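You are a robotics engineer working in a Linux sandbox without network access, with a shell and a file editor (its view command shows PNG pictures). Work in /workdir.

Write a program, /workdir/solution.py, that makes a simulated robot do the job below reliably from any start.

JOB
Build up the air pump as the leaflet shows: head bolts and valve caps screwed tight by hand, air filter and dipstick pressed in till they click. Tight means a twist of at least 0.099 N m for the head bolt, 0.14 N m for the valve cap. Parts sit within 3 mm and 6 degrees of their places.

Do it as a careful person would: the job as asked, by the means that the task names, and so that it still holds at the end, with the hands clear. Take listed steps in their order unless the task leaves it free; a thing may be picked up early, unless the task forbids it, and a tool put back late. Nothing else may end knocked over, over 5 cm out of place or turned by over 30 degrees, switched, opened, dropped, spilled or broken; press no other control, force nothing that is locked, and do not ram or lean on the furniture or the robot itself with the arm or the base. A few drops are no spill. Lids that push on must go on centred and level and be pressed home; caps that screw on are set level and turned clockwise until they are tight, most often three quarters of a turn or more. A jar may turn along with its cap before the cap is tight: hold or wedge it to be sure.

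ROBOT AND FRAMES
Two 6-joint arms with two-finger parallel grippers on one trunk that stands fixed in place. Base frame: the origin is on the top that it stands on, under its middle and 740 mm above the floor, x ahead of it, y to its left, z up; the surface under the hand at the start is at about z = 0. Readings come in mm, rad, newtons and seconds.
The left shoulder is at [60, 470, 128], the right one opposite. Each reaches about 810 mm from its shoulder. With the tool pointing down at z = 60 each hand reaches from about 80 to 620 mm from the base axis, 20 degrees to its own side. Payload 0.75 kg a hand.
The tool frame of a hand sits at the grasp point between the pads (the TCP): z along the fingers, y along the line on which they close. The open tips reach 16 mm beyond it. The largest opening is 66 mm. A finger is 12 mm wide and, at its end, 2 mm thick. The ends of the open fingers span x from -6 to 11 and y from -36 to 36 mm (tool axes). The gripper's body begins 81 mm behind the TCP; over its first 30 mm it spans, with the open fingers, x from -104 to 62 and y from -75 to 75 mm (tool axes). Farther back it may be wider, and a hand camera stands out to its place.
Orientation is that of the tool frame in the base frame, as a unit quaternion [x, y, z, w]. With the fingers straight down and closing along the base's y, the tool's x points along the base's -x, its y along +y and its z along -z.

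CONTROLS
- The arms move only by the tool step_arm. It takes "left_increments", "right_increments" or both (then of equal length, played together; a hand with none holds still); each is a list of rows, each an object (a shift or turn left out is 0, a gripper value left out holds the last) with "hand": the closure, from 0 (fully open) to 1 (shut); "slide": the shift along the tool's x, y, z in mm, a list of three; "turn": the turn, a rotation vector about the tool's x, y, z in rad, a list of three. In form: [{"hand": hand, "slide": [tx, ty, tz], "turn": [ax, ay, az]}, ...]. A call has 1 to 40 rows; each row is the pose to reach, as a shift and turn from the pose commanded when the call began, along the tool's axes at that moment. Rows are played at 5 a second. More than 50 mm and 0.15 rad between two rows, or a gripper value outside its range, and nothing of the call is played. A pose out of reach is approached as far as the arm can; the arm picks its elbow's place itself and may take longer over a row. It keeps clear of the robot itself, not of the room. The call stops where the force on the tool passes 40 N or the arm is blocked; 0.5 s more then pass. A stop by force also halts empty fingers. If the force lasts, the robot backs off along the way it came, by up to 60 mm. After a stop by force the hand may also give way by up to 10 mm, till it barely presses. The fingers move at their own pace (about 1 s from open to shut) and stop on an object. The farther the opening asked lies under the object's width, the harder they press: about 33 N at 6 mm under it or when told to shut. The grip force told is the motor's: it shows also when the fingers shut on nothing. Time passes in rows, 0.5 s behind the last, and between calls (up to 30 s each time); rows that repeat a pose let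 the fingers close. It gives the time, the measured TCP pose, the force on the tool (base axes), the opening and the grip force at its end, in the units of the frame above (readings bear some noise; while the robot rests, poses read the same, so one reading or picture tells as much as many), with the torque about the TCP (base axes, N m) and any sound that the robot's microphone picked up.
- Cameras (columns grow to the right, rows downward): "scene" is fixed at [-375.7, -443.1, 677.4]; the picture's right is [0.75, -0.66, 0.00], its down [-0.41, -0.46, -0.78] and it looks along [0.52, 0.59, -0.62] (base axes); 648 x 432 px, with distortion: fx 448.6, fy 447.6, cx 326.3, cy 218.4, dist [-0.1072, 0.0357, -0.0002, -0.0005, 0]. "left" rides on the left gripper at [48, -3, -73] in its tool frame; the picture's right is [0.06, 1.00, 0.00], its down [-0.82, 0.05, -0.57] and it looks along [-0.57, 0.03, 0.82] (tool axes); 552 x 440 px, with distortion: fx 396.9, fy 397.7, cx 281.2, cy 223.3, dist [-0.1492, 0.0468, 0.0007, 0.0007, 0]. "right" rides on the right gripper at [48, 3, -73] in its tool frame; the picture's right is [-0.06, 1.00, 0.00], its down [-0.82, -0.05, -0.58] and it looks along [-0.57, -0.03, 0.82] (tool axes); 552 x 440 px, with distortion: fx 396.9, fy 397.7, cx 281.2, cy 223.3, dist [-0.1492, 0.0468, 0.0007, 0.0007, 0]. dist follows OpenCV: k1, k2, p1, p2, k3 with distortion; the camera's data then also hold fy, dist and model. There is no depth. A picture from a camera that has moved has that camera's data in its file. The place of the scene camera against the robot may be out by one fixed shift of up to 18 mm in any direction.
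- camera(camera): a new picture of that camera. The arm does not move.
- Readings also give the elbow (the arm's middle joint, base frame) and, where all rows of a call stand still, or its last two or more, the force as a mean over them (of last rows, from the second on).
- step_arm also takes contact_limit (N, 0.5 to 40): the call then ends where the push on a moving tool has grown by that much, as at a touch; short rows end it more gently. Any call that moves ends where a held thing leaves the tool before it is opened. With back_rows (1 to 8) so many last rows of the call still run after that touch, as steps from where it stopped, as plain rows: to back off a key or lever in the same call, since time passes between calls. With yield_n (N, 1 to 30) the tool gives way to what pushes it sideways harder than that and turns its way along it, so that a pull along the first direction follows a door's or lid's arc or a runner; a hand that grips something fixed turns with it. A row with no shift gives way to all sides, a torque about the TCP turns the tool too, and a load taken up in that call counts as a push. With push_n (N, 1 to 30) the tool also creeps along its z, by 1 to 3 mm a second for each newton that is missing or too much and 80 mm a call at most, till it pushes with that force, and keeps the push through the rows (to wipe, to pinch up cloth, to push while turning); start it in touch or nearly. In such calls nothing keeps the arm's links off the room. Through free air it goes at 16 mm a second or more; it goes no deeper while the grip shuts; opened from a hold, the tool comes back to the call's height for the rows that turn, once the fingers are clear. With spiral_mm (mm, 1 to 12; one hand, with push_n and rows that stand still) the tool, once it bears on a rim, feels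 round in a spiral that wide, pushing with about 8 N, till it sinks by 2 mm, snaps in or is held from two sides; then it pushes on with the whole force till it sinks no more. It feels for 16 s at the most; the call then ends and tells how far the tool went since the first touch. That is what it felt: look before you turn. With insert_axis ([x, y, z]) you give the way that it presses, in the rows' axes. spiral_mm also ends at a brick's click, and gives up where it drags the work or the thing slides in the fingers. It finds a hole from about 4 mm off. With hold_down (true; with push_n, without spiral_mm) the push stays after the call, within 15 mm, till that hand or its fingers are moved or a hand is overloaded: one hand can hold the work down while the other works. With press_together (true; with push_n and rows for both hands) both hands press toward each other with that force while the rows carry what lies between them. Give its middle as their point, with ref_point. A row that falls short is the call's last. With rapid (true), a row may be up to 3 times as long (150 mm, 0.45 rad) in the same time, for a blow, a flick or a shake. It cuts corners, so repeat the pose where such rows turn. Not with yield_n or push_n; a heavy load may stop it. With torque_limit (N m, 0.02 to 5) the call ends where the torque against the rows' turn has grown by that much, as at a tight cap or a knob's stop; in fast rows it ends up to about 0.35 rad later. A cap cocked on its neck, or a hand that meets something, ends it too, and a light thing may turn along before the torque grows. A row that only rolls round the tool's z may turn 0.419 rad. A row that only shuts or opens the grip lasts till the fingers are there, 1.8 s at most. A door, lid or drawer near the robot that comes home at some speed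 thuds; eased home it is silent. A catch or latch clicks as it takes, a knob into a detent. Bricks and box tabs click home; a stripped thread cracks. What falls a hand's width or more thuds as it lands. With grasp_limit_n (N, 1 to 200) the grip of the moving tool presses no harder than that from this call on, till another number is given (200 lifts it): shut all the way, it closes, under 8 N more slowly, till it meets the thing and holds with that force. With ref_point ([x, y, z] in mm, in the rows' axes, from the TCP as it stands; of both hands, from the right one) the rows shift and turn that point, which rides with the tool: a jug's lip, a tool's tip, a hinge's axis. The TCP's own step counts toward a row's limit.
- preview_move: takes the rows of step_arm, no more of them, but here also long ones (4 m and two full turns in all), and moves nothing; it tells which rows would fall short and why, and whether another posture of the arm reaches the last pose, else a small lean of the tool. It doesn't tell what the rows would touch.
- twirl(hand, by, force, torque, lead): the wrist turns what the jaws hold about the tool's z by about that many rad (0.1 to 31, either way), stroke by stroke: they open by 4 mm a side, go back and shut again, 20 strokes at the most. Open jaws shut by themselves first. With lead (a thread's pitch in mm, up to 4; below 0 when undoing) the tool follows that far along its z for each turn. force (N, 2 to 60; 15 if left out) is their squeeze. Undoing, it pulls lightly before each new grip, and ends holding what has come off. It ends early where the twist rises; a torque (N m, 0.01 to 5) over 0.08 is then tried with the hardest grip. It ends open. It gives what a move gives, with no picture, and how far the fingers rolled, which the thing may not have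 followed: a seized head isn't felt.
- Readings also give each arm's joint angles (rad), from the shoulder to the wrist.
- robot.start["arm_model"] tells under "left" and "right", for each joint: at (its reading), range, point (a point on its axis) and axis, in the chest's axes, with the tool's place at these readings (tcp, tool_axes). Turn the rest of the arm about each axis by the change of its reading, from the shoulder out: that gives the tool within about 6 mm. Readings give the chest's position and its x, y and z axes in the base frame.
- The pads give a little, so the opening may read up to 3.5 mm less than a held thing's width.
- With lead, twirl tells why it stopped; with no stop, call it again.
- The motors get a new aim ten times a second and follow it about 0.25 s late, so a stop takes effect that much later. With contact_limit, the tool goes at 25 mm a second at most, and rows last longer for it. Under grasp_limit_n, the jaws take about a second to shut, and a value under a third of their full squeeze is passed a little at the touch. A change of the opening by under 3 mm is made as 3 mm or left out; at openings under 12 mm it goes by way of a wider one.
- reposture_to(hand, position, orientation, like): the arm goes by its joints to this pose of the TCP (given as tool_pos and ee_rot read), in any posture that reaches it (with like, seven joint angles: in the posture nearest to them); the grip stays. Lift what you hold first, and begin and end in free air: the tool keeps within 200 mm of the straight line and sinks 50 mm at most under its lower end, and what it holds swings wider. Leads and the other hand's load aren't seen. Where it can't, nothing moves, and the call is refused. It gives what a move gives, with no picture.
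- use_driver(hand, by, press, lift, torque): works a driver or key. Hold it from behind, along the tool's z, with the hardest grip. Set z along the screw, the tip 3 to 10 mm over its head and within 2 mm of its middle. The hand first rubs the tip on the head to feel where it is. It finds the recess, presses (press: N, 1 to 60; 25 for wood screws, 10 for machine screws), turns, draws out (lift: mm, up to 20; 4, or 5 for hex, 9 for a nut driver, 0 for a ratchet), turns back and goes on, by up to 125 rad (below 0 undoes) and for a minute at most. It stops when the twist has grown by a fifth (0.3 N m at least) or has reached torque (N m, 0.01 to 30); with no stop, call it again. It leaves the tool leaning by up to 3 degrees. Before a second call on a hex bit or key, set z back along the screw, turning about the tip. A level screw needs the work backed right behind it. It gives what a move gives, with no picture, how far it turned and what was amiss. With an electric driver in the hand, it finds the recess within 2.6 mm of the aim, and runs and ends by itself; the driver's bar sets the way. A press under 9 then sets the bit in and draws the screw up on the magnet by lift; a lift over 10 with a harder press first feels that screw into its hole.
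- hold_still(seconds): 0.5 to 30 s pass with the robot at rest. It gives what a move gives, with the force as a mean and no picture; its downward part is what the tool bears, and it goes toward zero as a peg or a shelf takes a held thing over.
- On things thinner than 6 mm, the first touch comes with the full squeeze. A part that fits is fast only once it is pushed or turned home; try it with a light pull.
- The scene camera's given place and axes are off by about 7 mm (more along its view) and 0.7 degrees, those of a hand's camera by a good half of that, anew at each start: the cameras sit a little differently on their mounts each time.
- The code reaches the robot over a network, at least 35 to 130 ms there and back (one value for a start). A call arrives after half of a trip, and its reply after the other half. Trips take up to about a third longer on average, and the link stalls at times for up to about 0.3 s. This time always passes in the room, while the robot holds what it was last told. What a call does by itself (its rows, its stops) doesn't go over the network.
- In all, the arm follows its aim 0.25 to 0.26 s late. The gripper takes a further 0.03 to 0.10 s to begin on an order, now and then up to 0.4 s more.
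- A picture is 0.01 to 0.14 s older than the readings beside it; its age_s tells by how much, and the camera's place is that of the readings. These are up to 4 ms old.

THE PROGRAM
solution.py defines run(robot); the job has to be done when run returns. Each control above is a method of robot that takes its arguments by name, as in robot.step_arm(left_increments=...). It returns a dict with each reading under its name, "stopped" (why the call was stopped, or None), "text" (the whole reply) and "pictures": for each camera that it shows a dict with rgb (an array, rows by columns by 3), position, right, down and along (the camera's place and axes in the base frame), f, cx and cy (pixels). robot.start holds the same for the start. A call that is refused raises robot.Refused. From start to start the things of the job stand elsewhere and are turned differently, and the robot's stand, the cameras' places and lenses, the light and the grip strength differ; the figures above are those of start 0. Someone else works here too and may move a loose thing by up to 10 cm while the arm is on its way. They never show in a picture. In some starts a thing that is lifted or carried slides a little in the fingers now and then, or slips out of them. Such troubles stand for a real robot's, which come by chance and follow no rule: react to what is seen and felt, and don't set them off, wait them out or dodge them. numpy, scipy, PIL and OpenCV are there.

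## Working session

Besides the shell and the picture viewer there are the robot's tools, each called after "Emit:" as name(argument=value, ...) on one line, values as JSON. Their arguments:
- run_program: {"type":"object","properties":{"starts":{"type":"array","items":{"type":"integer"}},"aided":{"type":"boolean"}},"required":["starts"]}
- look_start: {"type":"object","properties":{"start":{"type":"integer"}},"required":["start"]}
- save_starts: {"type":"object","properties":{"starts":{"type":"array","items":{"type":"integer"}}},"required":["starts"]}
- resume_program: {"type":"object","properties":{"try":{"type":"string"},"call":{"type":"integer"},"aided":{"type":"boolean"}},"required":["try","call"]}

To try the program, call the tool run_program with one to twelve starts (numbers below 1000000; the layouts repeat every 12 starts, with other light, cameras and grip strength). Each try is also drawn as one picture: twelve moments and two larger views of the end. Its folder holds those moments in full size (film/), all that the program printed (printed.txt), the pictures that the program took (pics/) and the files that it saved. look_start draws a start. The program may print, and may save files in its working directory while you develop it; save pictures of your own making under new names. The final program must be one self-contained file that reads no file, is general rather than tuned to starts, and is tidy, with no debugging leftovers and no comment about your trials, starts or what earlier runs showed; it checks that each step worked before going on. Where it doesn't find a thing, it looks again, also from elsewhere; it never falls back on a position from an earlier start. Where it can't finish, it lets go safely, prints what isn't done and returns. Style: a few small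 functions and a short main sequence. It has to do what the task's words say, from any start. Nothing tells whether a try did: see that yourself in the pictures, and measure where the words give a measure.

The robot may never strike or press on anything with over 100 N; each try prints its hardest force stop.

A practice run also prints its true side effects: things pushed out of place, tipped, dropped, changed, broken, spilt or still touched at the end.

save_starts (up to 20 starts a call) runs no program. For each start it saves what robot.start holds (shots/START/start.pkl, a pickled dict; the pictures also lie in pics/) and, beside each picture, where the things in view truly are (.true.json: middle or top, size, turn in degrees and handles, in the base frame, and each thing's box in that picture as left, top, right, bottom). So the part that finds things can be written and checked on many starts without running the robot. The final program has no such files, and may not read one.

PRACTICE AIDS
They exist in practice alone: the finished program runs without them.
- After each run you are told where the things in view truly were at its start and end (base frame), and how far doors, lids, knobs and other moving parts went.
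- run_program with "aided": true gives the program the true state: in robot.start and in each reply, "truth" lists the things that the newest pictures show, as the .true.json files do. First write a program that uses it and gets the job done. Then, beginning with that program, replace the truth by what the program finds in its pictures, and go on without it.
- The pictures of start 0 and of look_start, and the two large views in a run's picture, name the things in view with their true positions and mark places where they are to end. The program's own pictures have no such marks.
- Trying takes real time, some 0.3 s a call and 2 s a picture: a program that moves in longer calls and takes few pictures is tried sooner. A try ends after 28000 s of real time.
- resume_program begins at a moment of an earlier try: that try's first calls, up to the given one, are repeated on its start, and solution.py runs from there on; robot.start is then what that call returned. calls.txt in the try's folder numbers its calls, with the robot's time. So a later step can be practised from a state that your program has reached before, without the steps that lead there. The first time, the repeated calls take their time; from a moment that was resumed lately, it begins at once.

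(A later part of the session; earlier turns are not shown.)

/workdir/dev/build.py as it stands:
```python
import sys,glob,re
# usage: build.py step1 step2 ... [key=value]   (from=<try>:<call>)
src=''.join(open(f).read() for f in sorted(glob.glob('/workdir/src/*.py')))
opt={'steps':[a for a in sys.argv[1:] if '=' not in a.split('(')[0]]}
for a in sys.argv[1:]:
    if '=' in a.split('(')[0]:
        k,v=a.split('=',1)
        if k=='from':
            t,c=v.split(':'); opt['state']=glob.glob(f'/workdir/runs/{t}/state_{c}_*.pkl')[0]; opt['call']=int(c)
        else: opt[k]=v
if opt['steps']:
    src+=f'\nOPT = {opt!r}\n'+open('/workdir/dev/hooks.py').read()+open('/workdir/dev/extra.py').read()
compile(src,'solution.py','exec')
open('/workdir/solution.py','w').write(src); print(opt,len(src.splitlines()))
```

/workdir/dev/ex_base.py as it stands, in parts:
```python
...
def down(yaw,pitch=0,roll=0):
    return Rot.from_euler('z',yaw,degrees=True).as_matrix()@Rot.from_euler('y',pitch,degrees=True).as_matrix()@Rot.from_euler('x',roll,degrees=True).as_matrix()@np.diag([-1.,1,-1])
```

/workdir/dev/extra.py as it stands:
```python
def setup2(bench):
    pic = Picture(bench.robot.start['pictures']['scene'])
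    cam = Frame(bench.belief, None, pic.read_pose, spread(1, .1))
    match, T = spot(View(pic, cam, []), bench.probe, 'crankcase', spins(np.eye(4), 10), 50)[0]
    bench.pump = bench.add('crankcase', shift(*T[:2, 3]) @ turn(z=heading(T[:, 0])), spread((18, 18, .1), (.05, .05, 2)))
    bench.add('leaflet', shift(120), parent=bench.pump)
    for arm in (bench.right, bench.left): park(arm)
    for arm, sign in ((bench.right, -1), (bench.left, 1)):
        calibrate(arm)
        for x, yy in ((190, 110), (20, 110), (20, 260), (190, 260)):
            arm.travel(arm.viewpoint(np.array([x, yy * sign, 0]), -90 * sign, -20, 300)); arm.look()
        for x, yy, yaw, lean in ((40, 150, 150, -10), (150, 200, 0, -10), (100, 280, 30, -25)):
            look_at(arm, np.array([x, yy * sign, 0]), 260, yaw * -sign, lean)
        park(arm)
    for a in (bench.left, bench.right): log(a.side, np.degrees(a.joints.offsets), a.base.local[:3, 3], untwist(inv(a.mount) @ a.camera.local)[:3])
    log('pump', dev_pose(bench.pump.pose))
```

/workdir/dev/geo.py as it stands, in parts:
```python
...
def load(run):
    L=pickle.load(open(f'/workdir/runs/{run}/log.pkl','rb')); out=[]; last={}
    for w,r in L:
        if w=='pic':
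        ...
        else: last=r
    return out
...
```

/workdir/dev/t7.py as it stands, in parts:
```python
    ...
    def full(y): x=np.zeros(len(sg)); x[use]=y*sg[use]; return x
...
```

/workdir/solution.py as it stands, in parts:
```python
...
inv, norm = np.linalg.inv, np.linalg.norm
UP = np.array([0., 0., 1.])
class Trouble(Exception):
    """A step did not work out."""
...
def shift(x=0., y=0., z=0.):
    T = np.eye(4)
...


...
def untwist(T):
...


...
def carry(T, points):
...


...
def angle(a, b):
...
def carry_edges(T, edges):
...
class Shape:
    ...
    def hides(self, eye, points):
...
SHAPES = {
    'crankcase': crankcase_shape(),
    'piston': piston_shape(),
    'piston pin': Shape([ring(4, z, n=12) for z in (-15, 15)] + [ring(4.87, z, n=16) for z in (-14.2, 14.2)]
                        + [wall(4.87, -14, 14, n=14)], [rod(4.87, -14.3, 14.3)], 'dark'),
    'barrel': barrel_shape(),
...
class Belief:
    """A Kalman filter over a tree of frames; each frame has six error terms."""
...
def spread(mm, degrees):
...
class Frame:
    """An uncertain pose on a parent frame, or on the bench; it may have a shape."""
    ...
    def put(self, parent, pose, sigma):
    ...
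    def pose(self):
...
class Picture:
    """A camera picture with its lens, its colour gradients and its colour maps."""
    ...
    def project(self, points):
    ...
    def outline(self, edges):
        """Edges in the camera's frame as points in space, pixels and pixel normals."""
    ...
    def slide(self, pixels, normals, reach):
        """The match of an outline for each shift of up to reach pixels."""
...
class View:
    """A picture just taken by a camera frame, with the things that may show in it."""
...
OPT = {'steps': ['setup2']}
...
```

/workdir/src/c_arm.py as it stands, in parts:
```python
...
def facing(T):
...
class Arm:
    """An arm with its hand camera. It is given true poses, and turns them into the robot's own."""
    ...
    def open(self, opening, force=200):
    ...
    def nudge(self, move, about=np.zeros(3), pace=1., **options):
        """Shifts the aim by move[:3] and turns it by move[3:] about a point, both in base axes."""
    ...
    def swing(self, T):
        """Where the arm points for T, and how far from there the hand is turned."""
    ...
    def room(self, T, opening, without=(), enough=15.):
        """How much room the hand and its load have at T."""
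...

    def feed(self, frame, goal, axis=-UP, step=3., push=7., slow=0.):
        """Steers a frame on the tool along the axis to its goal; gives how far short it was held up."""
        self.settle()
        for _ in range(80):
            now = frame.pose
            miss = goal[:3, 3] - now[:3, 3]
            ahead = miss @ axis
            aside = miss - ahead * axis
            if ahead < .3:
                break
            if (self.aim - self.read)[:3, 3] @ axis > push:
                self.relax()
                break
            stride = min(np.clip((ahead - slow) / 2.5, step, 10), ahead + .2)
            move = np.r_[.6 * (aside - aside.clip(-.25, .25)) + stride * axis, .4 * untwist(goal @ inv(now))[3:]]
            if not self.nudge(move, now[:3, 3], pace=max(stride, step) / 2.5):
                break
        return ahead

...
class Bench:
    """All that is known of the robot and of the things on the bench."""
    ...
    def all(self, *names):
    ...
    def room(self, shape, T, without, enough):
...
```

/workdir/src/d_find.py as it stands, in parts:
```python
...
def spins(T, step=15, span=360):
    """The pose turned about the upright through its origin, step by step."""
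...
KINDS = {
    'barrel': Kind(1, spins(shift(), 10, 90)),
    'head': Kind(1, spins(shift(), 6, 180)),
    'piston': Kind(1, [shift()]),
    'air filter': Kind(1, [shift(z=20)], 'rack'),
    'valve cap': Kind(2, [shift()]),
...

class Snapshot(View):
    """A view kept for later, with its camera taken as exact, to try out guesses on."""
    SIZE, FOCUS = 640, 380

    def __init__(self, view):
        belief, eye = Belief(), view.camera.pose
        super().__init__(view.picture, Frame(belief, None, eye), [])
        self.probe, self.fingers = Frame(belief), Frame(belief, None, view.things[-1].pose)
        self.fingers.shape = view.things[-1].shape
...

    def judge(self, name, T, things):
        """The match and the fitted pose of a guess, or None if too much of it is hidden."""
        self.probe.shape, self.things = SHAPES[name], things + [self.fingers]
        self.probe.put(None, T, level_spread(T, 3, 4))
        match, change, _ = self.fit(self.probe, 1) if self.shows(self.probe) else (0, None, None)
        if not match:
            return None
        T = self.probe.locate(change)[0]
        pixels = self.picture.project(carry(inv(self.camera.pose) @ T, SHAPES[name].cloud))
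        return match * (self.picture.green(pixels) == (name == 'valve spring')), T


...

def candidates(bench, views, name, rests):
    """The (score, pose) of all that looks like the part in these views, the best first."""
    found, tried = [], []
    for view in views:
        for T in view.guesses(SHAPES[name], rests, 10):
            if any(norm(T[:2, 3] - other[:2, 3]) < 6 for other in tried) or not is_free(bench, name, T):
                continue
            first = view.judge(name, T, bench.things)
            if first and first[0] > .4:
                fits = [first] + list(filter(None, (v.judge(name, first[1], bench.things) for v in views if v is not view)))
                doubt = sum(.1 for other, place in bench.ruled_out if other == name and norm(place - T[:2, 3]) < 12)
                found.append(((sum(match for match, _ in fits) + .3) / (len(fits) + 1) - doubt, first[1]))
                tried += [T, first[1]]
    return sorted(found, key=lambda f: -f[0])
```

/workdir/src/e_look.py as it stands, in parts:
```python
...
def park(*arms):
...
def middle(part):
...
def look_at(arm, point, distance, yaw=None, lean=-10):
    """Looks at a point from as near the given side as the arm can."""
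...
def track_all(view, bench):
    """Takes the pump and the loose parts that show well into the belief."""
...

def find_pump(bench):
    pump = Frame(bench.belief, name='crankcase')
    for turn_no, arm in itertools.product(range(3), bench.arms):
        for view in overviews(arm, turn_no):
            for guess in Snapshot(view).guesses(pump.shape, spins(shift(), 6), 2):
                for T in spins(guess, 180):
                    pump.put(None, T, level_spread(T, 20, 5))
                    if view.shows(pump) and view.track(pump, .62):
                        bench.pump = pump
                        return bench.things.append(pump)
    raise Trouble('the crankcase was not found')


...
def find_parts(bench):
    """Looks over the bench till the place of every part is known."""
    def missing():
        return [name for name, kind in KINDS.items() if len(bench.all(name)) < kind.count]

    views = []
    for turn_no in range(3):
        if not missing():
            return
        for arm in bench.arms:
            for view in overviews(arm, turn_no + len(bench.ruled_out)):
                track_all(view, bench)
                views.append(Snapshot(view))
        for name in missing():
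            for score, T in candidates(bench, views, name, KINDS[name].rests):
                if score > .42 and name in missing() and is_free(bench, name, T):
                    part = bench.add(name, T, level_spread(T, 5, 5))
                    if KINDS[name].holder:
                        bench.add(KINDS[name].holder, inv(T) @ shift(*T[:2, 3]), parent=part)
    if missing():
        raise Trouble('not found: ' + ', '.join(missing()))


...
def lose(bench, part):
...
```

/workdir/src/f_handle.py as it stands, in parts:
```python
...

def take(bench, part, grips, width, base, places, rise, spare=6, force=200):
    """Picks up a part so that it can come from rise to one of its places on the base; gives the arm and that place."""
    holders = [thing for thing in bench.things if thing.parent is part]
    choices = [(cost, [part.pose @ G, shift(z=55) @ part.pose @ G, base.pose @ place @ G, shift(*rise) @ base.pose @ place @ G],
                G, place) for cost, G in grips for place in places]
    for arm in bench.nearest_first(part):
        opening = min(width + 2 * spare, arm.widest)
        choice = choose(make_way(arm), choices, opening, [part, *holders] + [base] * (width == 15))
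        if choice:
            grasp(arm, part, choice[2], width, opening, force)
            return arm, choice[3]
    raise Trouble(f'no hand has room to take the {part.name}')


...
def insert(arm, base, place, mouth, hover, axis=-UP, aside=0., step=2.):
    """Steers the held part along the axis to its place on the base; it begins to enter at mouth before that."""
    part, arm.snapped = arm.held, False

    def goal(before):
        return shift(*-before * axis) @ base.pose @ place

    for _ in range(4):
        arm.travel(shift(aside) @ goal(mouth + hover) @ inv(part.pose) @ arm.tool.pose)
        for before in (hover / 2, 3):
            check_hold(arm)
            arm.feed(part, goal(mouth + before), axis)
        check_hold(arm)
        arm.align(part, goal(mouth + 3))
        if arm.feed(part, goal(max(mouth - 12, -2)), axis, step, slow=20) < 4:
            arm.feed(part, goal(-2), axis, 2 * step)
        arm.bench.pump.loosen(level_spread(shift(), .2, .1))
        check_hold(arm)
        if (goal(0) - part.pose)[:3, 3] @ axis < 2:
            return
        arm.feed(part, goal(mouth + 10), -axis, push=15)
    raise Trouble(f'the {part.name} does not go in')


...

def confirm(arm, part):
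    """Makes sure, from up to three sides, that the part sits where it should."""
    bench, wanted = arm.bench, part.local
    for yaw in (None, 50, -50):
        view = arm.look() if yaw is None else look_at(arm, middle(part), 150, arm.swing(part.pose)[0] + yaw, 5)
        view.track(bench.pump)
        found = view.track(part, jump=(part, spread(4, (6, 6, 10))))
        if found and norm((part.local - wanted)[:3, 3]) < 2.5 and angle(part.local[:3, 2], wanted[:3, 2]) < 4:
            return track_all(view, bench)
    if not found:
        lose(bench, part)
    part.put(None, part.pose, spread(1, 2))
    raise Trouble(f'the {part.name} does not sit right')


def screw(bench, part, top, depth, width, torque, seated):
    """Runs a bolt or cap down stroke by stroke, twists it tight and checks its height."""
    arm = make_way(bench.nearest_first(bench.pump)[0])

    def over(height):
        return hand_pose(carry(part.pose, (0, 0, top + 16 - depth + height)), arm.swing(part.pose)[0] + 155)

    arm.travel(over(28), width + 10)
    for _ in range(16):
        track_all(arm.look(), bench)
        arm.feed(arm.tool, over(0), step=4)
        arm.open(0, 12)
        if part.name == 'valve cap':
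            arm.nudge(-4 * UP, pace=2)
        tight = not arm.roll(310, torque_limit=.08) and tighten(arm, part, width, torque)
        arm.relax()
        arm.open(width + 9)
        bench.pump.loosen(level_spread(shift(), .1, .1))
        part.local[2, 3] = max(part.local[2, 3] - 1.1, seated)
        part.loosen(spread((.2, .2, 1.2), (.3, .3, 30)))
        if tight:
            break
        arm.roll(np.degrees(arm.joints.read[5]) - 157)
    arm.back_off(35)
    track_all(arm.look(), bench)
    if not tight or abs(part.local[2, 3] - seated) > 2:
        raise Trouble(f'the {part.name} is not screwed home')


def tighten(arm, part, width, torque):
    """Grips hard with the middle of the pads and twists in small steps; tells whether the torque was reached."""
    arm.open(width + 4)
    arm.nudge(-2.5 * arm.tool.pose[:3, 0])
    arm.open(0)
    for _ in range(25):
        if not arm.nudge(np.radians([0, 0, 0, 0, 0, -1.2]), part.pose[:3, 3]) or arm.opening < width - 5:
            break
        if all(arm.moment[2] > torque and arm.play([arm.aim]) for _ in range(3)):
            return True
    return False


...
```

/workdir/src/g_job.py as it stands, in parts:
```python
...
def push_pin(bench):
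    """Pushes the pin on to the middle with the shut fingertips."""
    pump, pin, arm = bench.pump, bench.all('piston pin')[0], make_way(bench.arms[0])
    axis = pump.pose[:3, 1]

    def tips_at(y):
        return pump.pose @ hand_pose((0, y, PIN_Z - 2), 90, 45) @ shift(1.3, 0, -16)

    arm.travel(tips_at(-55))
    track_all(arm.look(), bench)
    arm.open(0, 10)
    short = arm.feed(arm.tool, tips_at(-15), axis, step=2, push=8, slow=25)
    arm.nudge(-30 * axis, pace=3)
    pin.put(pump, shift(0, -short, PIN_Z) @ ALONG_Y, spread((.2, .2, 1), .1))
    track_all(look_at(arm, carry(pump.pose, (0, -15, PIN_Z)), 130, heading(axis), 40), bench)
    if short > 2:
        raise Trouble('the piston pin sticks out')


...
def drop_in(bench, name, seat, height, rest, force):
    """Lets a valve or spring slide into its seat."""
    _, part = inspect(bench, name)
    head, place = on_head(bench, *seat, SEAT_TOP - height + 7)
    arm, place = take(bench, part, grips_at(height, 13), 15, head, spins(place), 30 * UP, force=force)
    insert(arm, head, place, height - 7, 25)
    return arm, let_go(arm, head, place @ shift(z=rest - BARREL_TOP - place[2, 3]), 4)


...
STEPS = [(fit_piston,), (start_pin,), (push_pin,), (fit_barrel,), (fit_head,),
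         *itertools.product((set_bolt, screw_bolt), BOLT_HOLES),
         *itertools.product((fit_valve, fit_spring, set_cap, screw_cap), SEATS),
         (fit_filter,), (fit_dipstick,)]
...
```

```bash
cd /workdir; python3 - <<'E'
def sub(p,pairs):
    s=open(p).read()
    for a,b in pairs:
        assert a in s,(p,a[:60]); s=s.replace(a,b)
    open(p,'w').write(s)
sub('src/c_arm.py',[("push=7., slow=0.)","push=7., longest=10.)"),("np.clip((ahead - slow) / 2.5, step, 10)","np.clip(ahead / 2.5, step, longest)")])
s=open('src/d_find.py').read(); a=s.index("class Snapshot"); b=s.index("    def judge")
s=s[:a]+'''def from_above(view, size=640, focus=380):
    """The picture as it would be if the camera looked straight down."""
    eye = view.camera.pose
    cx, cy = size / 2 - focus * eye[:2, 2] / eye[2, 2] * (-1, 1)
    u, v = np.meshgrid(np.arange(size) - cx, np.arange(size) - cy)
    pixels = view.picture.project(np.c_[u.ravel(), -v.ravel(), np.full(u.size, -focus)] @ eye[:3, :3])
    rgb = cv2.remap(view.picture.rgb, pixels.reshape(size, size, 2).astype(np.float32), None, cv2.INTER_CUBIC)
    return Picture(dict(rgb=rgb, f=focus, cx=cx, cy=cy, position=eye[:3, 3], right=(1, 0, 0), down=(0, -1, 0), along=-UP))


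def guesses(plan, shape, rests, count):
    """Poses that a part may have, from the outline of its top in a picture from above."""
    eye, half, scores, depths = plan.read_pose, plan.size[0] // 2, [], []
    for rest in rests:
        T = inv(eye) @ shift(*eye[:2, 3]) @ rest
        edges = carry_edges(T, shape.edges)
        points, pixels, normals = plan.outline(edges[np.abs(edges[:, 5]) < .5])
        top = ~shape.hides(inv(T)[:3, 3], carry(inv(T), points))
        depths.append(np.median(points[top, 2]))
        top &= points[:, 2] < depths[-1] + 8
        some = np.flatnonzero(top)[::top.sum() // 100 + 1]
        scores.append(plan.slide(pixels[some] - plan.centre + half, normals[some], half))
    best, which = np.max(scores, axis=0), np.argmax(scores, axis=0)
    v, u = np.nonzero((best == cv2.dilate(best, np.ones((15, 15)))) & (best > .3))
    places = (np.c_[u, v] - plan.centre) / plan.focus * (1, -1) * np.array(depths)[which[v, u], None] + eye[:2, 3]
    return [shift(*places[k]) @ rests[which[v[k], u[k]]] for k in np.argsort(-best[v, u])[:count]]


class Snapshot(View):
    """A view kept for later, with its camera taken as exact and with its guesses for the wanted parts."""

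    def __init__(self, view, wanted):
        belief, plan, fingers = Belief(), from_above(view), view.things[-1]
        super().__init__(view.picture, Frame(belief, None, view.camera.pose), [])
        self.probe, self.fingers = Frame(belief), Frame(belief, None, fingers.pose)
        self.fingers.shape = fingers.shape
        self.guesses = {name: guesses(plan, SHAPES[name], rests, 10) for name, rests in wanted.items()}

'''+s[b:]
open('src/d_find.py','w').write(s)
sub('src/d_find.py',[("def candidates(bench, views, name, rests)","def candidates(bench, views, name)"),("view.guesses(SHAPES[name], rests, 10)","view.guesses[name]")])
sub('src/e_look.py',[("Snapshot(view).guesses(pump.shape, spins(shift(), 6), 2)","guesses(from_above(view), pump.shape, spins(shift(), 6), 2)"),
 ("""                        bench.pump = pump
                        return bench.things.append(pump)""","""                        return pump"""),
 ("views.append(Snapshot(view))","views.append(Snapshot(view, {name: KINDS[name].rests for name in missing()}))"),
 ("candidates(bench, views, name, KINDS[name].rests)","candidates(bench, views, name)")])
sub('src/f_handle.py',[("spare=6, force=200):\n    \"\"\"Picks","spare=6, force=200, without=()):\n    \"\"\"Picks"),("[part, *holders] + [base] * (width == 15))","[part, *holders, *without])"),
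 ("""        if arm.feed(part, goal(max(mouth - 12, -2)), axis, step, slow=20) < 4:
            arm.feed(part, goal(-2), axis, 2 * step)
""","""        arm.feed(part, goal(-2), axis, step, longest=step)
"""),
 ('''def confirm(arm, part):
    """Makes sure, from up to three sides, that the part sits where it should."""
    bench, wanted = arm.bench, part.local
    for yaw in (None, 50, -50):
        view = arm.look() if yaw is None else look_at(arm, middle(part), 150, arm.swing(part.pose)[0] + yaw, 5)
        view.track(bench.pump)
        found = view.track(part, jump=(part, spread(4, (6, 6, 10))))
        if found and norm((part.local - wanted)[:3, 3]) < 2.5 and angle(part.local[:3, 2], wanted[:3, 2]) < 4:
            return track_all(view, bench)
    if not found:
        lose(bench, part)
    part.put(None, part.pose, spread(1, 2))
    raise Trouble(f'the {part.name} does not sit right')
''','''def sits(arm, part, wanted):
    """Whether the part has this pose on the pump, seen from up to three sides; None if it does not show at all."""
    verdict = None
    for yaw in (None, 50, -50):
        view = arm.look() if yaw is None else look_at(arm, middle(part), 150, arm.swing(part.pose)[0] + yaw, 5)
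        view.track(arm.bench.pump)
        if view.track(part, jump=(part, spread(4, (6, 6, 10)))):
            verdict = norm((part.local - wanted)[:3, 3]) < 2.5 and angle(part.local[:3, 2], wanted[:3, 2]) < 4
            if verdict:
                break
    return verdict


def confirm(arm, part):
    """Makes sure that the part has come to rest where it should; if not, it counts as loose again."""
    verdict = sits(arm, part, part.local)
    if verdict is None:
        lose(arm.bench, part)
    if not verdict:
        part.put(None, part.pose, spread(1, 2))
        raise Trouble(f'the {part.name} does not sit right')
'''),
 ("""    track_all(arm.look(), bench)
    if not tight or abs(part.local[2, 3] - seated) > 2:
""","""    if not tight or not sits(arm, part, shift(z=seated - part.local[2, 3]) @ part.local):
"""),
 ("for _ in range(25):\n        if not arm.nudge(np.radians([0, 0, 0, 0, 0, -1.2])","for _ in range(35):\n        if not arm.nudge(np.radians([0, 0, 0, 0, 0, -1])")])
sub('src/g_job.py',[("    find_pump(bench)\n","    bench.pump = find_pump(bench)\n    bench.things.append(bench.pump)\n"),("push=8, slow=25)","push=8, longest=4)"),("30 * UP, force=force)","30 * UP, force=force, without=[head])")])
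E
cat > dev/hooks.py <<'E'


# ===================================================================== DEV
import pickle, time, os, io, traceback
np.set_printoptions(linewidth=200, precision=2, suppress=True, floatmode='fixed')
NAMES = {'cylinder barrel': 'barrel', 'cylinder head': 'head', 'brass valve': 'valve'}
LOGF = open('log.txt', 'w')
def log(*a):
    LOGF.write(f'[{DEV.n}] ' + ' '.join(map(str, a)) + '\n'); LOGF.flush()
_print = print
def print(*a):
    log('PRINT', *a); _print(f'[{DEV.n}]', *a)
class DevRobot:
    def __init__(s, robot, n=0):
        s.robot, s.n, s.start, s.bench, s.lastpic, s.newtruth, s.Refused, s.step, s.rep = robot, n, robot.start, None, 0, [], robot.Refused, 0, robot.start
    def __getattr__(s, name):
        f = getattr(s.robot, name)
        def call(**kw):
            s.n += 1
            rep = f(**kw)
            if name == 'camera':
                s.lastpic = s.n; s.newtruth = rep.get('truth') or []
                if isinstance(s.newtruth, dict): s.newtruth = s.newtruth.get('things', [])
            elif name == 'preview_move':
                if 'every row' not in rep['text']: log('preview', rep['text'][:120])
            elif name != 'step_arm' or rep['stopped'] or 'short' in rep['text'] or 'heard' in rep['text'] or 'out of reach' in rep['text']:
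                log('TEXT', name, {k: v for k, v in kw.items() if 'incr' not in k}, ' | '.join(l for l in rep['text'].split('\n') if not l.startswith(('left', 'right', 'chest', 'clock')))[:400])
            if name != 'preview_move': s.rep = rep
            return rep
        return call
def dev_pose(T):
    return f'{T[:3,3]} r{np.degrees(untwist(T)[3:])}'
_play = Arm.play
def play(s, aims, opening=None, **o):
    flush_look(); done = _play(s, aims, opening, **o); rep = DEV.rep
    f = s.held or s.tool
    T = f.pose if not s.bench.pump else inv(s.bench.pump.pose) @ f.pose
    log(s.side[0], len(aims), f.name or 'tcp', T[:3, 3], 'z', T[:2, 2] * 57.3, f'yaw {(facing(s.tool.pose)+180)%360-180:.0f}', 'lag', (s.aim - s.read)[:3, 3], 'F', s.force.round(), f'M {s.moment[2]:.2f} w', s.opening, rep[s.side + '_finger_force'])
    return done
Arm.play = play
_track = View.track
def track(v, thing, least=.4, jump=None):
    before = inv(v.camera.pose) @ thing.pose
    ok = _track(v, thing, least, jump); match = v.match
    after = inv(v.camera.pose) @ thing.pose
    if match > 0 or jump:
        pump = DEV.bench.pump if DEV.bench else None
        held = thing.parent is not None and thing.parent.parent is not None and thing.name
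        ref = thing.parent.parent.pose if held else pump.pose if pump and thing.parent is pump else np.eye(4)
        log('  track', 'held' if held else 'loose' if thing.parent is None else 'on', thing.name, f'{match:.2f}', 'moved', v.camera.pose[:3, :3] @ (after - before)[:3, 3], 'at', dev_pose(inv(ref) @ thing.pose))
    return ok
View.track = track
_clarity = View.clarity
def clarity(v, thing, T):
    c = _clarity(v, thing, T); v.__dict__.setdefault('cl', []).append(round(float(c), 2)); return c
View.clarity = clarity
_look = Arm.look
LOOKS = []
def flush_look():
    if LOOKS and 'v' in LOOKS[-1]:
        v = LOOKS[-1].pop('v'); LOOKS[-1].update(cam=v.camera.pose, things=[(t.name, t.pose) for t in v.things], tool=v.camera.parent.pose)
        if hasattr(v, 'cl'): log('  clarity', v.cl)
def look(s):
    flush_look(); v = _look(s)
    LOOKS.append(dict(n=DEV.n, side=s.side, v=v, opening=s.opening, truth=DEV.newtruth, held=s.held and s.held.name, step=DEV.step)); return v
Arm.look = look
def tell(name, near=None):
    near = DEV.bench.pump.pose[:2, 3] if near is None else near
    got = [(o['centre'], o['yaw'], o.get('tilt'), o['foot_top_z']) for o in DEV.newtruth if NAMES.get(o['name'], o['name']) == name and norm(np.array(o['centre'][:2]) - near) < 65]
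    if got: log('TRUTH', name, got)
_sits = sits
def sits(arm, part, wanted):
    r = _sits(arm, part, wanted); log('SITS', part.name, r, (part.local - wanted)[:3, 3], f'{angle(part.local[:3, 2], wanted[:3, 2]):.1f}'); tell(part.name); return r
_candidates = candidates
def candidates(bench, views, name):
    r = _candidates(bench, views, name); log('CAND', name, ' '.join(f'{s:.2f}@{T[0,3]:.0f},{T[1,3]:.0f},{T[2,3]:.0f}' for s, T in r[:9])); return r
_choose = choose
def choose(arm, choices, opening, without=(), least=0):
    c = _choose(arm, choices, opening, without, least)
    if c is None: log('NOCHOICE', arm.side, len(choices))
    elif len(c) > 2: log('CHOICE', arm.side, [f'{arm.room(T, opening, without):.1f}/{arm.swing(T)[1]:.0f}/{angle(T[:3, 2], -UP):.0f}' for T in c[1]])
    return c
class Pk(pickle.Pickler):
    def persistent_id(s, o):
        if o is DEV: return ('dev',)
        if isinstance(o, type) and globals().get(o.__name__) is o and o.__module__ == Bench.__module__: return ('cls', o.__name__)
        if isinstance(o, Shape): return ('shape', next((k for k, v in SHAPES.items() if v is o), None))
    def reducer_override(s, o):
        if type(o).__module__ == Bench.__module__ and not isinstance(o, type): return (object.__new__, (type(o),), o.__dict__)
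        return NotImplemented
class Upk(pickle.Unpickler):
    def persistent_load(s, p):
        return DEV if p[0] == 'dev' else globals()[p[1]] if p[0] == 'cls' else SHAPES.get(p[1])
_attempt = attempt
def attempt(bench, step, *args):
    flush_look(); pickle.dump(LOOKS, open('looks.pkl', 'wb'))
    if DEV.step >= OPT.get('until', 99): raise SystemExit
    Pk(open(f'state_{DEV.n}_{DEV.step}.pkl', 'wb')).dump(bench)
    log('=== step', DEV.step, step.__name__, args, f'clock {DEV.rep["clock"]:.0f} real {time.time() - DEV.t0:.0f} cpu {time.process_time():.0f}')
    _attempt(bench, step, *args)
    if step is push_pin: tell('piston pin'); tell('piston'); log('TRUTH', [o['centre'] for o in DEV.newtruth if o['name'] == 'crankcase'])
    DEV.step += 1
_Bench_init = Bench.__init__
def bench_init(s, robot):
    _Bench_init(s, robot); DEV.bench = s
Bench.__init__ = bench_init
_run = run
def run(robot):
    global DEV
    DEV = DevRobot(robot, OPT.get('call', 0)); DEV.t0 = time.time()
    try:
        if 'state' in OPT:
            bench = DEV.bench = Upk(open(OPT['state'], 'rb')).load()
            DEV.step = int(OPT['state'][:-4].split('_')[-1])
            for code in OPT['steps']:
                if code != 'all': exec(code, globals(), dict(bench=bench))
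            if 'all' in OPT['steps']:
                for step in STEPS[DEV.step:]: attempt(bench, *step)
                park(*bench.arms); print('The pump is built up.')
        else:
            _run(DEV)
    except SystemExit:
        pass
    except Exception:
        log(traceback.format_exc()); _print(traceback.format_exc()[-300:])
    flush_look(); pickle.dump(LOOKS, open('looks.pkl', 'wb'))
E
echo > dev/extra.py; sed -i "s/        else: opt\[k\]=v/        else: opt[k]=int(v)/" dev/build.py; python3 dev/build.py all until=5; python3 -m pyflakes solution.py 2>/dev/null | head; df -h /workdir | tail -1; du -sh runs
```

```text
{'steps': ['all'], 'until': 5} 1547
/dev/vda        252G  2.4G   79G   3% /
771M	runs
```

Emit:
run_program(starts=[0,7,11], aided=true)

```text
start 0: the program ran to its end; ended at 87 s after 69 calls; force stops 0; side effects: none; picture: runs/026_start0/film.png
truly, at the start (base frame, mm): piston middle [0.0, 104.0, 17.0], turned -96.0 degrees; piston pin middle [25.0, -100.0, 21.0], turned 1.0 degrees; cylinder barrel middle [24.0, 270.0, 28.0], turned -77.0 degrees; cylinder head middle [148.0, 226.0, 14.0], turned -98.0 degrees; brass valve middle [27.0, -173.0, 7.0], turned -67.0 degrees; valve spring middle [75.0, -56.0, 8.0], turned -68.0 degrees; brass valve middle [103.0, -141.0, 7.0], turned -115.0 degrees; valve spring middle [48.0, -248.0, 8.0], turned -115.0 degrees; head bolt middle [210.0, -131.0, 57.0], turned -90.0 degrees; head bolt middle [210.0, -167.0, 57.0], turned -90.0 degrees; head bolt middle [210.0, -203.0, 57.0], turned -90.0 degrees; head bolt middle [210.0, -239.0, 57.0], turned -90.0 degrees; valve cap middle [244.0, -33.0, 11.0], turned -55.0 degrees; valve cap middle [120.0, -198.0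, 11.0], turned -68.0 degrees; air filter middle [220.0, 336.0, 50.0], turned -90.0 degrees; dipstick middle [220.0, 274.0, 26.0], turned -90.0 degrees
truly, at the end (base frame, mm): piston middle [0.0, 104.0, 17.0], turned -96.0 degrees; piston pin middle [25.0, -100.0, 21.0], turned 1.0 degrees; cylinder barrel middle [24.0, 270.0, 28.0], turned -77.0 degrees; cylinder head middle [148.0, 226.0, 14.0], turned -98.0 degrees; brass valve middle [27.0, -173.0, 7.0], turned -67.0 degrees; valve spring middle [75.0, -56.0, 8.0], turned -68.0 degrees; brass valve middle [103.0, -141.0, 7.0], turned -115.0 degrees; valve spring middle [48.0, -248.0, 8.0], turned -115.0 degrees; head bolt middle [210.0, -131.0, 57.0], turned -90.0 degrees; head bolt middle [210.0, -167.0, 57.0], turned -90.0 degrees; head bolt middle [210.0, -203.0, 57.0], turned -90.0 degrees; head bolt middle [210.0, -239.0, 57.0], turned -90.0 degrees; valve cap middle [244.0, -33.0, 11.0], turned -55.0 degrees; valve cap middle [120.0, -198.0, 11.0], turned -68.0 degrees; air filter middle [220.0, 336.0, 50.0], turned -90.0 degrees; dipstick middle [220.0, 274.0, 26.0], turned -90.0 degrees
^^^^^^^^^^^^^^
  File "solution.py", line 1519, in attempt
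    log('=== step', DEV.step, step.__name__, args, f'clock {DEV.rep["clock"]:.0f} real {time.time() - DEV.t0:.0f} cpu {time.process_time():.0f}')
                                                            ~~~~~~~^^^^^^^^^
KeyError: 'clock'

start 7: the program ran to its end; ended at 86 s after 69 calls; force stops 0; side effects: none; picture: runs/026_start7/film.png
truly, at the start (base frame, mm): piston middle [35.0, 137.0, 17.0], turned -90.0 degrees; piston pin middle [25.0, -100.0, 21.0], turned 1.0 degrees; cylinder barrel middle [18.0, 247.0, 28.0], turned -91.0 degrees; cylinder head middle [148.0, 238.0, 14.0], turned -94.0 degrees; brass valve middle [8.0, -162.0, 7.0], turned -101.0 degrees; valve spring middle [32.0, -210.0, 8.0], turned -92.0 degrees; brass valve middle [108.0, -304.0, 7.0], turned -124.0 degrees; valve spring middle [-12.0, -234.0, 8.0], turned -93.0 degrees; head bolt middle [210.0, -131.0, 57.0], turned -90.0 degrees; head bolt middle [210.0, -167.0, 57.0], turned -90.0 degrees; head bolt middle [210.0, -203.0, 57.0], turned -90.0 degrees; head bolt middle [210.0, -239.0, 57.0], turned -90.0 degrees; valve cap middle [154.0, -67.0, 11.0], turned -52.0 degrees; valve cap middle [139.0, -161.0, 11.0], turned -78.0 degrees; air filter middle [220.0, 336.0, 50.0], turned -90.0 degrees; dipstick middle [220.0, 274.0, 26.0], turned -90.0 degrees
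truly, at the end (base frame, mm): piston middle [35.0, 137.0, 17.0], turned -90.0 degrees; piston pin middle [25.0, -100.0, 21.0], turned 1.0 degrees; cylinder barrel middle [18.0, 247.0, 28.0], turned -91.0 degrees; cylinder head middle [148.0, 238.0, 14.0], turned -94.0 degrees; brass valve middle [8.0, -162.0, 7.0], turned -101.0 degrees; valve spring middle [32.0, -210.0, 8.0], turned -92.0 degrees; brass valve middle [108.0, -304.0, 7.0], turned -124.0 degrees; valve spring middle [-12.0, -234.0, 8.0], turned -93.0 degrees; head bolt middle [210.0, -131.0, 57.0], turned -90.0 degrees; head bolt middle [210.0, -167.0, 57.0], turned -90.0 degrees; head bolt middle [210.0, -203.0, 57.0], turned -90.0 degrees; head bolt middle [210.0, -239.0, 57.0], turned -90.0 degrees; valve cap middle [154.0, -67.0, 11.0], turned -52.0 degrees; valve cap middle [139.0, -161.0, 11.0], turned -78.0 degrees; crankcase middle [147.0, 51.0, 46.0], turned -90.0 degrees; leaflet middle [382.0, 19.0, 133.0], turned -79.0 degrees
^^^^^^^^^^^^^^
  File "solution.py", line 1519, in attempt
    log('=== step', DEV.step, step.__name__, args, f'clock {DEV.rep["clock"]:.0f} real {time.time() - DEV.t0:.0f} cpu {time.process_time():.0f}')
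                                                            ~~~~~~~^^^^^^^^^
KeyError: 'clock'

start 11: the program ran to its end; ended at 84 s after 68 calls; force stops 0; side effects: none; picture: runs/026_start11/film.png
truly, at the start (base frame, mm): piston middle [24.0, 106.0, 17.0], turned -114.0 degrees; piston pin middle [25.0, -200.0, 21.0], turned 1.0 degrees; cylinder barrel middle [125.0, 235.0, 28.0], turned -61.0 degrees; cylinder head middle [132.0, 112.0, 14.0], turned -98.0 degrees; brass valve middle [-6.0, -265.0, 7.0], turned -57.0 degrees; valve spring middle [-51.0, -257.0, 8.0], turned -102.0 degrees; brass valve middle [56.0, -235.0, 7.0], turned -114.0 degrees; valve spring middle [12.0, -342.0, 8.0], turned -73.0 degrees; head bolt middle [210.0, -231.0, 57.0], turned -90.0 degrees; head bolt middle [210.0, -267.0, 57.0], turned -90.0 degrees; head bolt middle [210.0, -303.0, 57.0], turned -90.0 degrees; head bolt middle [210.0, -339.0, 57.0], turned -90.0 degrees; valve cap middle [119.0, -204.0, 11.0], turned -81.0 degrees; valve cap middle [145.0, -288.0, 11.0], turned -89.0 degrees; air filter middle [220.0, 236.0, 50.0], turned -90.0 degrees; dipstick middle [220.0, 174.0, 26.0], turned -90.0 degrees
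truly, at the end (base frame, mm): piston middle [24.0, 106.0, 17.0], turned -114.0 degrees; piston pin middle [25.0, -200.0, 21.0], turned 1.0 degrees; cylinder barrel middle [125.0, 235.0, 28.0], turned -61.0 degrees; cylinder head middle [132.0, 112.0, 14.0], turned -98.0 degrees; brass valve middle [-6.0, -265.0, 7.0], turned -57.0 degrees; valve spring middle [-51.0, -257.0, 8.0], turned -102.0 degrees; brass valve middle [56.0, -235.0, 7.0], turned -114.0 degrees; valve spring middle [12.0, -342.0, 8.0], turned -73.0 degrees; head bolt middle [210.0, -231.0, 57.0], turned -90.0 degrees; head bolt middle [210.0, -267.0, 57.0], turned -90.0 degrees; head bolt middle [210.0, -303.0, 57.0], turned -90.0 degrees; head bolt middle [210.0, -339.0, 57.0], turned -90.0 degrees; valve cap middle [119.0, -204.0, 11.0], turned -81.0 degrees; valve cap middle [145.0, -288.0, 11.0], turned -89.0 degrees; air filter middle [220.0, 236.0, 50.0], turned -90.0 degrees; dipstick middle [220.0, 174.0, 26.0], turned -90.0 degrees
^^^^^^^^^^^^^^
  File "solution.py", line 1519, in attempt
    log('=== step', DEV.step, step.__name__, args, f'clock {DEV.rep["clock"]:.0f} real {time.time() - DEV.t0:.0f} cpu {time.process_time():.0f}')
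                                                            ~~~~~~~^^^^^^^^^
KeyError: 'clock'
```

```bash
cd /workdir; python3 -c "
import pickle; print([k for k in pickle.load(open('shots/0/start.pkl','rb'))])"; for i in 0 7 11; do grep -E "crankcase|NOCHOICE" runs/026_start$i/log.txt | awk '{printf "%s ", $5}'; echo; done; tail -3 runs/026_start0/calls.txt
```

```text
['stopped', 'text', 'clock', 'left_tool_pos', 'left_ee_rot', 'left_ft_force', 'left_moment', 'left_opening', 'left_finger_force', 'left_joint angles', 'left_elbow', 'right_tool_pos', 'right_ee_rot', 'right_ft_force', 'right_moment', 'right_opening', 'right_finger_force', 'right_joint angles', 'right_elbow', 'chest position', 'chest axes', 'pictures', 'arm_model']
0.53 0.82 0.80 0.80 0.79 0.77 0.79 0.77 0.82 0.77 0.77 0.79 0.78 0.84 0.79 0.83 
0.78 0.74 0.77 0.77 0.76 0.73 0.70 0.78 0.74 0.73 0.76 0.76 0.78 0.74 0.80 
0.44 0.78 0.81 0.79 0.74 0.81 0.80 0.78 0.83 0.79 0.78 0.74 0.79 0.79 0.80 0.80 
67 84.5 s step_arm
68 86.5 s step_arm
69 86.6 s camera
```

```bash
cd /workdir; sed -i "s/if name != 'preview_move': s.rep = rep/if name == 'step_arm': s.rep = rep/" dev/hooks.py; python3 dev/build.py all until=5; rm -rf runs/026_*
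```

```text
{'steps': ['all'], 'until': 5} 1547
```

Emit:
run_program(starts=[7,11], aided=true)

```text
start 7: the program ran to its end; ended at 463 s after 457 calls; force stops 0; side effects: none; picture: runs/027_start7/film.png
truly, at the start (base frame, mm): piston middle [35.0, 137.0, 17.0], turned -90.0 degrees; piston pin middle [25.0, -100.0, 21.0], turned 1.0 degrees; cylinder barrel middle [18.0, 247.0, 28.0], turned -91.0 degrees; cylinder head middle [148.0, 238.0, 14.0], turned -94.0 degrees; brass valve middle [8.0, -162.0, 7.0], turned -101.0 degrees; valve spring middle [32.0, -210.0, 8.0], turned -92.0 degrees; brass valve middle [108.0, -304.0, 7.0], turned -124.0 degrees; valve spring middle [-12.0, -234.0, 8.0], turned -93.0 degrees; head bolt middle [210.0, -131.0, 57.0], turned -90.0 degrees; head bolt middle [210.0, -167.0, 57.0], turned -90.0 degrees; head bolt middle [210.0, -203.0, 57.0], turned -90.0 degrees; head bolt middle [210.0, -239.0, 57.0], turned -90.0 degrees; valve cap middle [154.0, -67.0, 11.0], turned -52.0 degrees; valve cap middle [139.0, -161.0, 11.0], turned -78.0 degrees; air filter middle [220.0, 336.0, 50.0], turned -90.0 degrees; dipstick middle [220.0, 274.0, 26.0], turned -90.0 degrees
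truly, at the end (base frame, mm): piston middle [155.0, 50.0, 82.0], turned -89.0 degrees; piston pin middle [25.0, -100.0, 21.0], turned 1.0 degrees; cylinder barrel middle [18.0, 247.0, 28.0], turned -91.0 degrees; cylinder head middle [148.0, 238.0, 14.0], turned -94.0 degrees; brass valve middle [8.0, -162.0, 7.0], turned -101.0 degrees; brass valve middle [108.0, -304.0, 7.0], turned -124.0 degrees; valve spring middle [-12.0, -234.0, 8.0], turned -93.0 degrees; head bolt middle [210.0, -131.0, 57.0], turned -90.0 degrees; head bolt middle [210.0, -167.0, 57.0], turned -90.0 degrees; head bolt middle [210.0, -203.0, 57.0], turned -90.0 degrees; head bolt middle [210.0, -239.0, 57.0], turned -90.0 degrees; valve cap middle [154.0, -67.0, 11.0], turned -52.0 degrees; valve cap middle [139.0, -161.0, 11.0], turned -78.0 degrees; air filter middle [220.0, 336.0, 50.0], turned -90.0 degrees; dipstick middle [220.0, 274.0, 26.0], turned -90.0 degrees; crankcase middle [147.0, 50.0, 46.0], turned -90.0 degrees
[290] start_pin: the fingers missed the piston pin
[323] start_pin: the fingers missed the piston pin
[356] start_pin: the fingers missed the piston pin
[389] start_pin: the fingers missed the piston pin
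[422] start_pin: the fingers missed the piston pin
[455] start_pin: the fingers missed the piston pin
[457] Stopped: the fingers missed the piston pin. Not done: start_pin, push_pin, fit_barrel, fit_head, set_bolt, set_bolt, set_bolt, set_bolt, screw_bolt, screw_bolt, screw_bolt, screw_bolt, fit_valve, fit_valve, fit_spring, fit_spring, set_cap, set_cap, screw_cap, screw_cap, fit_filter, fit_dipstick

start 11: the program ran to its end; ended at 481 s after 439 calls; force stops 0; side effects: none; picture: runs/027_start11/film.png
truly, at the start (base frame, mm): piston middle [24.0, 106.0, 17.0], turned -114.0 degrees; piston pin middle [25.0, -200.0, 21.0], turned 1.0 degrees; cylinder barrel middle [125.0, 235.0, 28.0], turned -61.0 degrees; cylinder head middle [132.0, 112.0, 14.0], turned -98.0 degrees; brass valve middle [-6.0, -265.0, 7.0], turned -57.0 degrees; valve spring middle [-51.0, -257.0, 8.0], turned -102.0 degrees; brass valve middle [56.0, -235.0, 7.0], turned -114.0 degrees; valve spring middle [12.0, -342.0, 8.0], turned -73.0 degrees; head bolt middle [210.0, -231.0, 57.0], turned -90.0 degrees; head bolt middle [210.0, -267.0, 57.0], turned -90.0 degrees; head bolt middle [210.0, -303.0, 57.0], turned -90.0 degrees; head bolt middle [210.0, -339.0, 57.0], turned -90.0 degrees; valve cap middle [119.0, -204.0, 11.0], turned -81.0 degrees; valve cap middle [145.0, -288.0, 11.0], turned -89.0 degrees; air filter middle [220.0, 236.0, 50.0], turned -90.0 degrees; dipstick middle [220.0, 174.0, 26.0], turned -90.0 degrees
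truly, at the end (base frame, mm): cylinder barrel middle [155.0, -50.0, 86.0], turned -90.0 degrees; cylinder head middle [155.0, -50.0, 122.0], turned -90.0 degrees; brass valve middle [-6.0, -265.0, 7.0], turned -57.0 degrees; valve spring middle [-51.0, -257.0, 8.0], turned -102.0 degrees; brass valve middle [56.0, -235.0, 7.0], turned -114.0 degrees; valve spring middle [12.0, -342.0, 8.0], turned -73.0 degrees; head bolt middle [210.0, -231.0, 57.0], turned -90.0 degrees; head bolt middle [210.0, -267.0, 57.0], turned -90.0 degrees; head bolt middle [210.0, -303.0, 57.0], turned -90.0 degrees; head bolt middle [210.0, -339.0, 57.0], turned -90.0 degrees; valve cap middle [119.0, -204.0, 11.0], turned -81.0 degrees; valve cap middle [145.0, -288.0, 11.0], turned -89.0 degrees; air filter middle [220.0, 236.0, 50.0], turned -90.0 degrees; dipstick middle [220.0, 174.0, 26.0], turned -90.0 degrees; crankcase middle [147.0, -50.0, 46.0], turned -90.0 degrees; leaflet middle [396.0, -30.0, 133.0], turned -102.0 degrees
```

```bash
cd /workdir; grep -hE "CAND|CHOICE|SITS|TRUTH|clarity|step|TEXT" runs/027_start11/log.txt | cut -c1-200; echo; grep -hE "CAND|clarity" runs/027_start7/log.txt | cut -c1-200; sed -n '/^\[26[0-9]\]/,/^\[290\]/p' runs/027_start7/log.txt | grep -E "pin|CHOICE|^\[28" | cut -c1-150
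```

```text
[68] === step 0 fit_piston () clock 84 real 68 cpu 12
[121] CAND barrel 0.65@131,234,-0
[121] CAND head 0.70@140,112,-0
[121] CAND piston 0.56@31,106,0
[121] CAND air filter 0.60@225,236,20
[121] CAND valve cap 0.67@124,-204,0 0.59@151,-289,-0 0.29@38,-187,0
[121] CAND valve spring 0.75@17,-342,0 0.75@18,-343,0 0.68@-45,-257,0
[121] CAND head bolt 0.49@215,-339,5 0.48@215,-268,5 0.46@215,-304,5 0.46@216,-232,5 0.33@221,177,5
[121] CAND piston pin 0.63@30,-199,21 0.63@30,-199,21 0.63@31,-200,21 0.63@31,-200,21 0.62@35,-199,21 0.42@23,-218,21
[121] CAND dipstick 0.64@226,174,4 0.33@138,49,4 0.30@195,278,4 0.27@197,145,4 0.26@108,27,4
[121] CAND valve 0.61@62,-235,-0 0.52@0,-265,-0 0.44@197,-102,-0
[133] CHOICE left ['15.0/-20/20', '15.0/-20/20', '15.0/-11/20', '15.0/-11/20']
[134]   clarity [0.21, 0.28, 0.3, 0.25, 0.38, 0.66, 0.65, 0.5, 0.28, 0.18, 0.12, 0.06, 0.08, 0.02, 0.04, 0.07, 0.06, 0.02, 0.05, 0.05, 0.02, 0.02, 0.02, 0.01, 0.02, 0.03, 0.04, 0.04, 0.08, 0.04]
[191] SITS piston True [-0.13  0.10  0.56] 0.1
[191] TRUTH piston [([155.0, -50.0, 82.0], -90.0, 0, [65.0, 99.0])]
[191] === step 1 start_pin () clock 228 real 224 cpu 54
[210] CHOICE right ['9.5/-7/30', '15.0/-7/30', '5.6/14/30', '15.0/17/30']
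[270] SITS piston pin True [ 0.31 -0.15 -0.23] 0.5
[270] TRUTH piston pin [([155.0, -61.0, 82.0], 5.0, 91, [76.0, 88.0])]
[270] === step 2 push_pin () clock 309 real 305 cpu 61
[291] TRUTH piston pin [([155.0, -49.0, 82.0], 0.0, 90, [76.0, 87.0])]
[291] TRUTH piston [([155.0, -50.0, 82.0], -90.0, 0, [65.0, 99.0])]
[291] TRUTH []
[291] === step 3 fit_barrel () clock 331 real 325 cpu 62
[306] CHOICE left ['11.5/13/10', '15.0/13/10', '13.8/-11/10', '15.0/-11/10']
[307]   clarity [0.04, 0.93]
[378] SITS barrel True [-0.14  0.39  0.12] 0.2
[378] TRUTH barrel [([155.0, -50.0, 86.0], -90.0, 0, [58.0, 114.0])]
[378] === step 4 fit_head () clock 421 real 438 cpu 69
[386] CHOICE left ['15.0/-20/10', '15.0/-20/10', '3.7/-11/10', '15.0/-11/10']
[439] SITS head True [ 0.26 -0.09  0.12] 0.1
[439] TRUTH head [([155.0, -50.0, 122.0], -90.0, 0, [108.0, 136.0])]

[121] CAND barrel 0.62@16,249,0
[121] CAND head 0.59@146,239,0
[121] CAND piston 0.57@32,137,0
[121] CAND air filter 0.65@219,338,20
[121] CAND valve cap 0.70@152,-66,0 0.70@152,-64,0 0.70@152,-64,0 0.63@137,-160,0
[121] CAND valve spring 0.69@30,-209,0 0.50@-14,-232,0
[121] CAND head bolt 0.48@208,-129,5 0.46@209,-238,5 0.43@209,-166,5 0.41@209,-202,5 0.22@116,13,5
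[121] CAND piston pin 0.63@23,-99,21 0.63@22,-96,21 0.63@23,-99,21 0.62@28,-99,21 0.59@33,-98,21 0.37@204,89,21 0.35@181,252,21
[121] CAND dipstick 0.56@219,275,4 0.26@39,-82,4 0.24@39,-58,4
[121] CAND valve 0.58@6,-161,-0 0.55@106,-302,0 0.37@31,-82,-0
[177] CAND head bolt 0.54@207,-238,5 0.52@209,-202,5 0.47@209,-167,5 0.45@208,-202,5 0.38@207,-167,5 0.27@228,370,5 0.21@116,13,5 0.20@216,288,5
[195]   clarity [0.09, 0.13, 0.08, 0.05, 0.05, 0.07, 0.07, 0.06, 0.05, 0.08, 0.15, 0.19, 0.33, 0.56, 0.7, 0.48, 0.24, 0.16, 0.12, 0.05, 0.06, 0.07, 0.04, 0.0, 0.0, 0.03, 0.07, 0.05, 0.07, 0.04]
[262]   track loose piston pin 0.63 moved [-0.32  0.73  0.21] at [ 22.54 -98.03  20.80] r[-90.00  -0.06   0.06]
[262]   track loose piston pin 0.63 moved [-0.01  0.06 -0.03] at [ 22.54 -98.03  20.80] r[-90.00  -0.07   0.07]
[274] CHOICE right ['15.0/-6/30', '15.0/-6/30', '5.2/11/30', '15.0/12/30']
[277]   track loose piston pin 0.67 moved [-0.29  0.28  0.17] at [ 22.56 -98.00  20.80] r[-90.00  -0.08   0.08]
[280]   track loose piston pin 0.56 moved [-0.23  0.06  0.19] at [ 22.53 -98.00  20.81] r[-90.00  -0.06   0.06]
[281] r 2 tcp [-130.33 -169.48   55.18] z [-0.00 28.51] yaw 90 lag [0.11 2.49 0.98] F [-1.00 -1.00  2.00] M -0.02 w 25.9 0.1
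[282] r 3 tcp [-130.30 -166.55   47.62] z [ 0.10 28.62] yaw 90 lag [ 0.60 -1.37 -1.90] F [0.00 1.00 2.00] M -0.05 w 25.9 0.0
[283] r 3 tcp [-129.56 -165.73   39.88] z [ 0.22 28.58] yaw 90 lag [ 0.40 -2.09 -0.57] F [0.00 1.00 2.00] M -0.04 w 25.9 0.2
[284] r 3 tcp [-129.42 -165.87   37.00] z [ 0.29 28.59] yaw 90 lag [ 0.07 -2.41 -1.05] F [1.00 0.00 2.00] M -0.05 w 25.9 0.0
[285] r 3 tcp [-129.60 -166.09   33.23] z [ 0.54 28.67] yaw 90 lag [ 0.16 -2.54 -0.25] F [0.00 0.00 2.00] M -0.04 w 25.9 0.2
[286] r 2 tcp [-132.26 -166.66   32.39] z [-0.18 28.61] yaw 90 lag [ 2.26 -2.14 -1.34] F [-1.00  0.00  1.00] M 0.02 w 25.9 0.1
[287] r 2 tcp [-132.16 -167.31   31.40] z [-0.22 28.69] yaw 90 lag [ 3.15 -1.44 -1.49] F [-1.00  1.00  3.00] M -0.02 w 25.9 0.1
[288]   track loose piston pin 0.36 moved [0.00 0.00 0.00] at [ 22.53 -98.00  20.81] r[-90.00  -0.06   0.06]
[289] r 2 tcp [-129.81 -167.14   31.11] z [-0.03 28.75] yaw 90 lag [ 0.85 -1.64 -1.19] F [-1.00 -3.00  8.00] M -0.08 w 17.8 32.7
```

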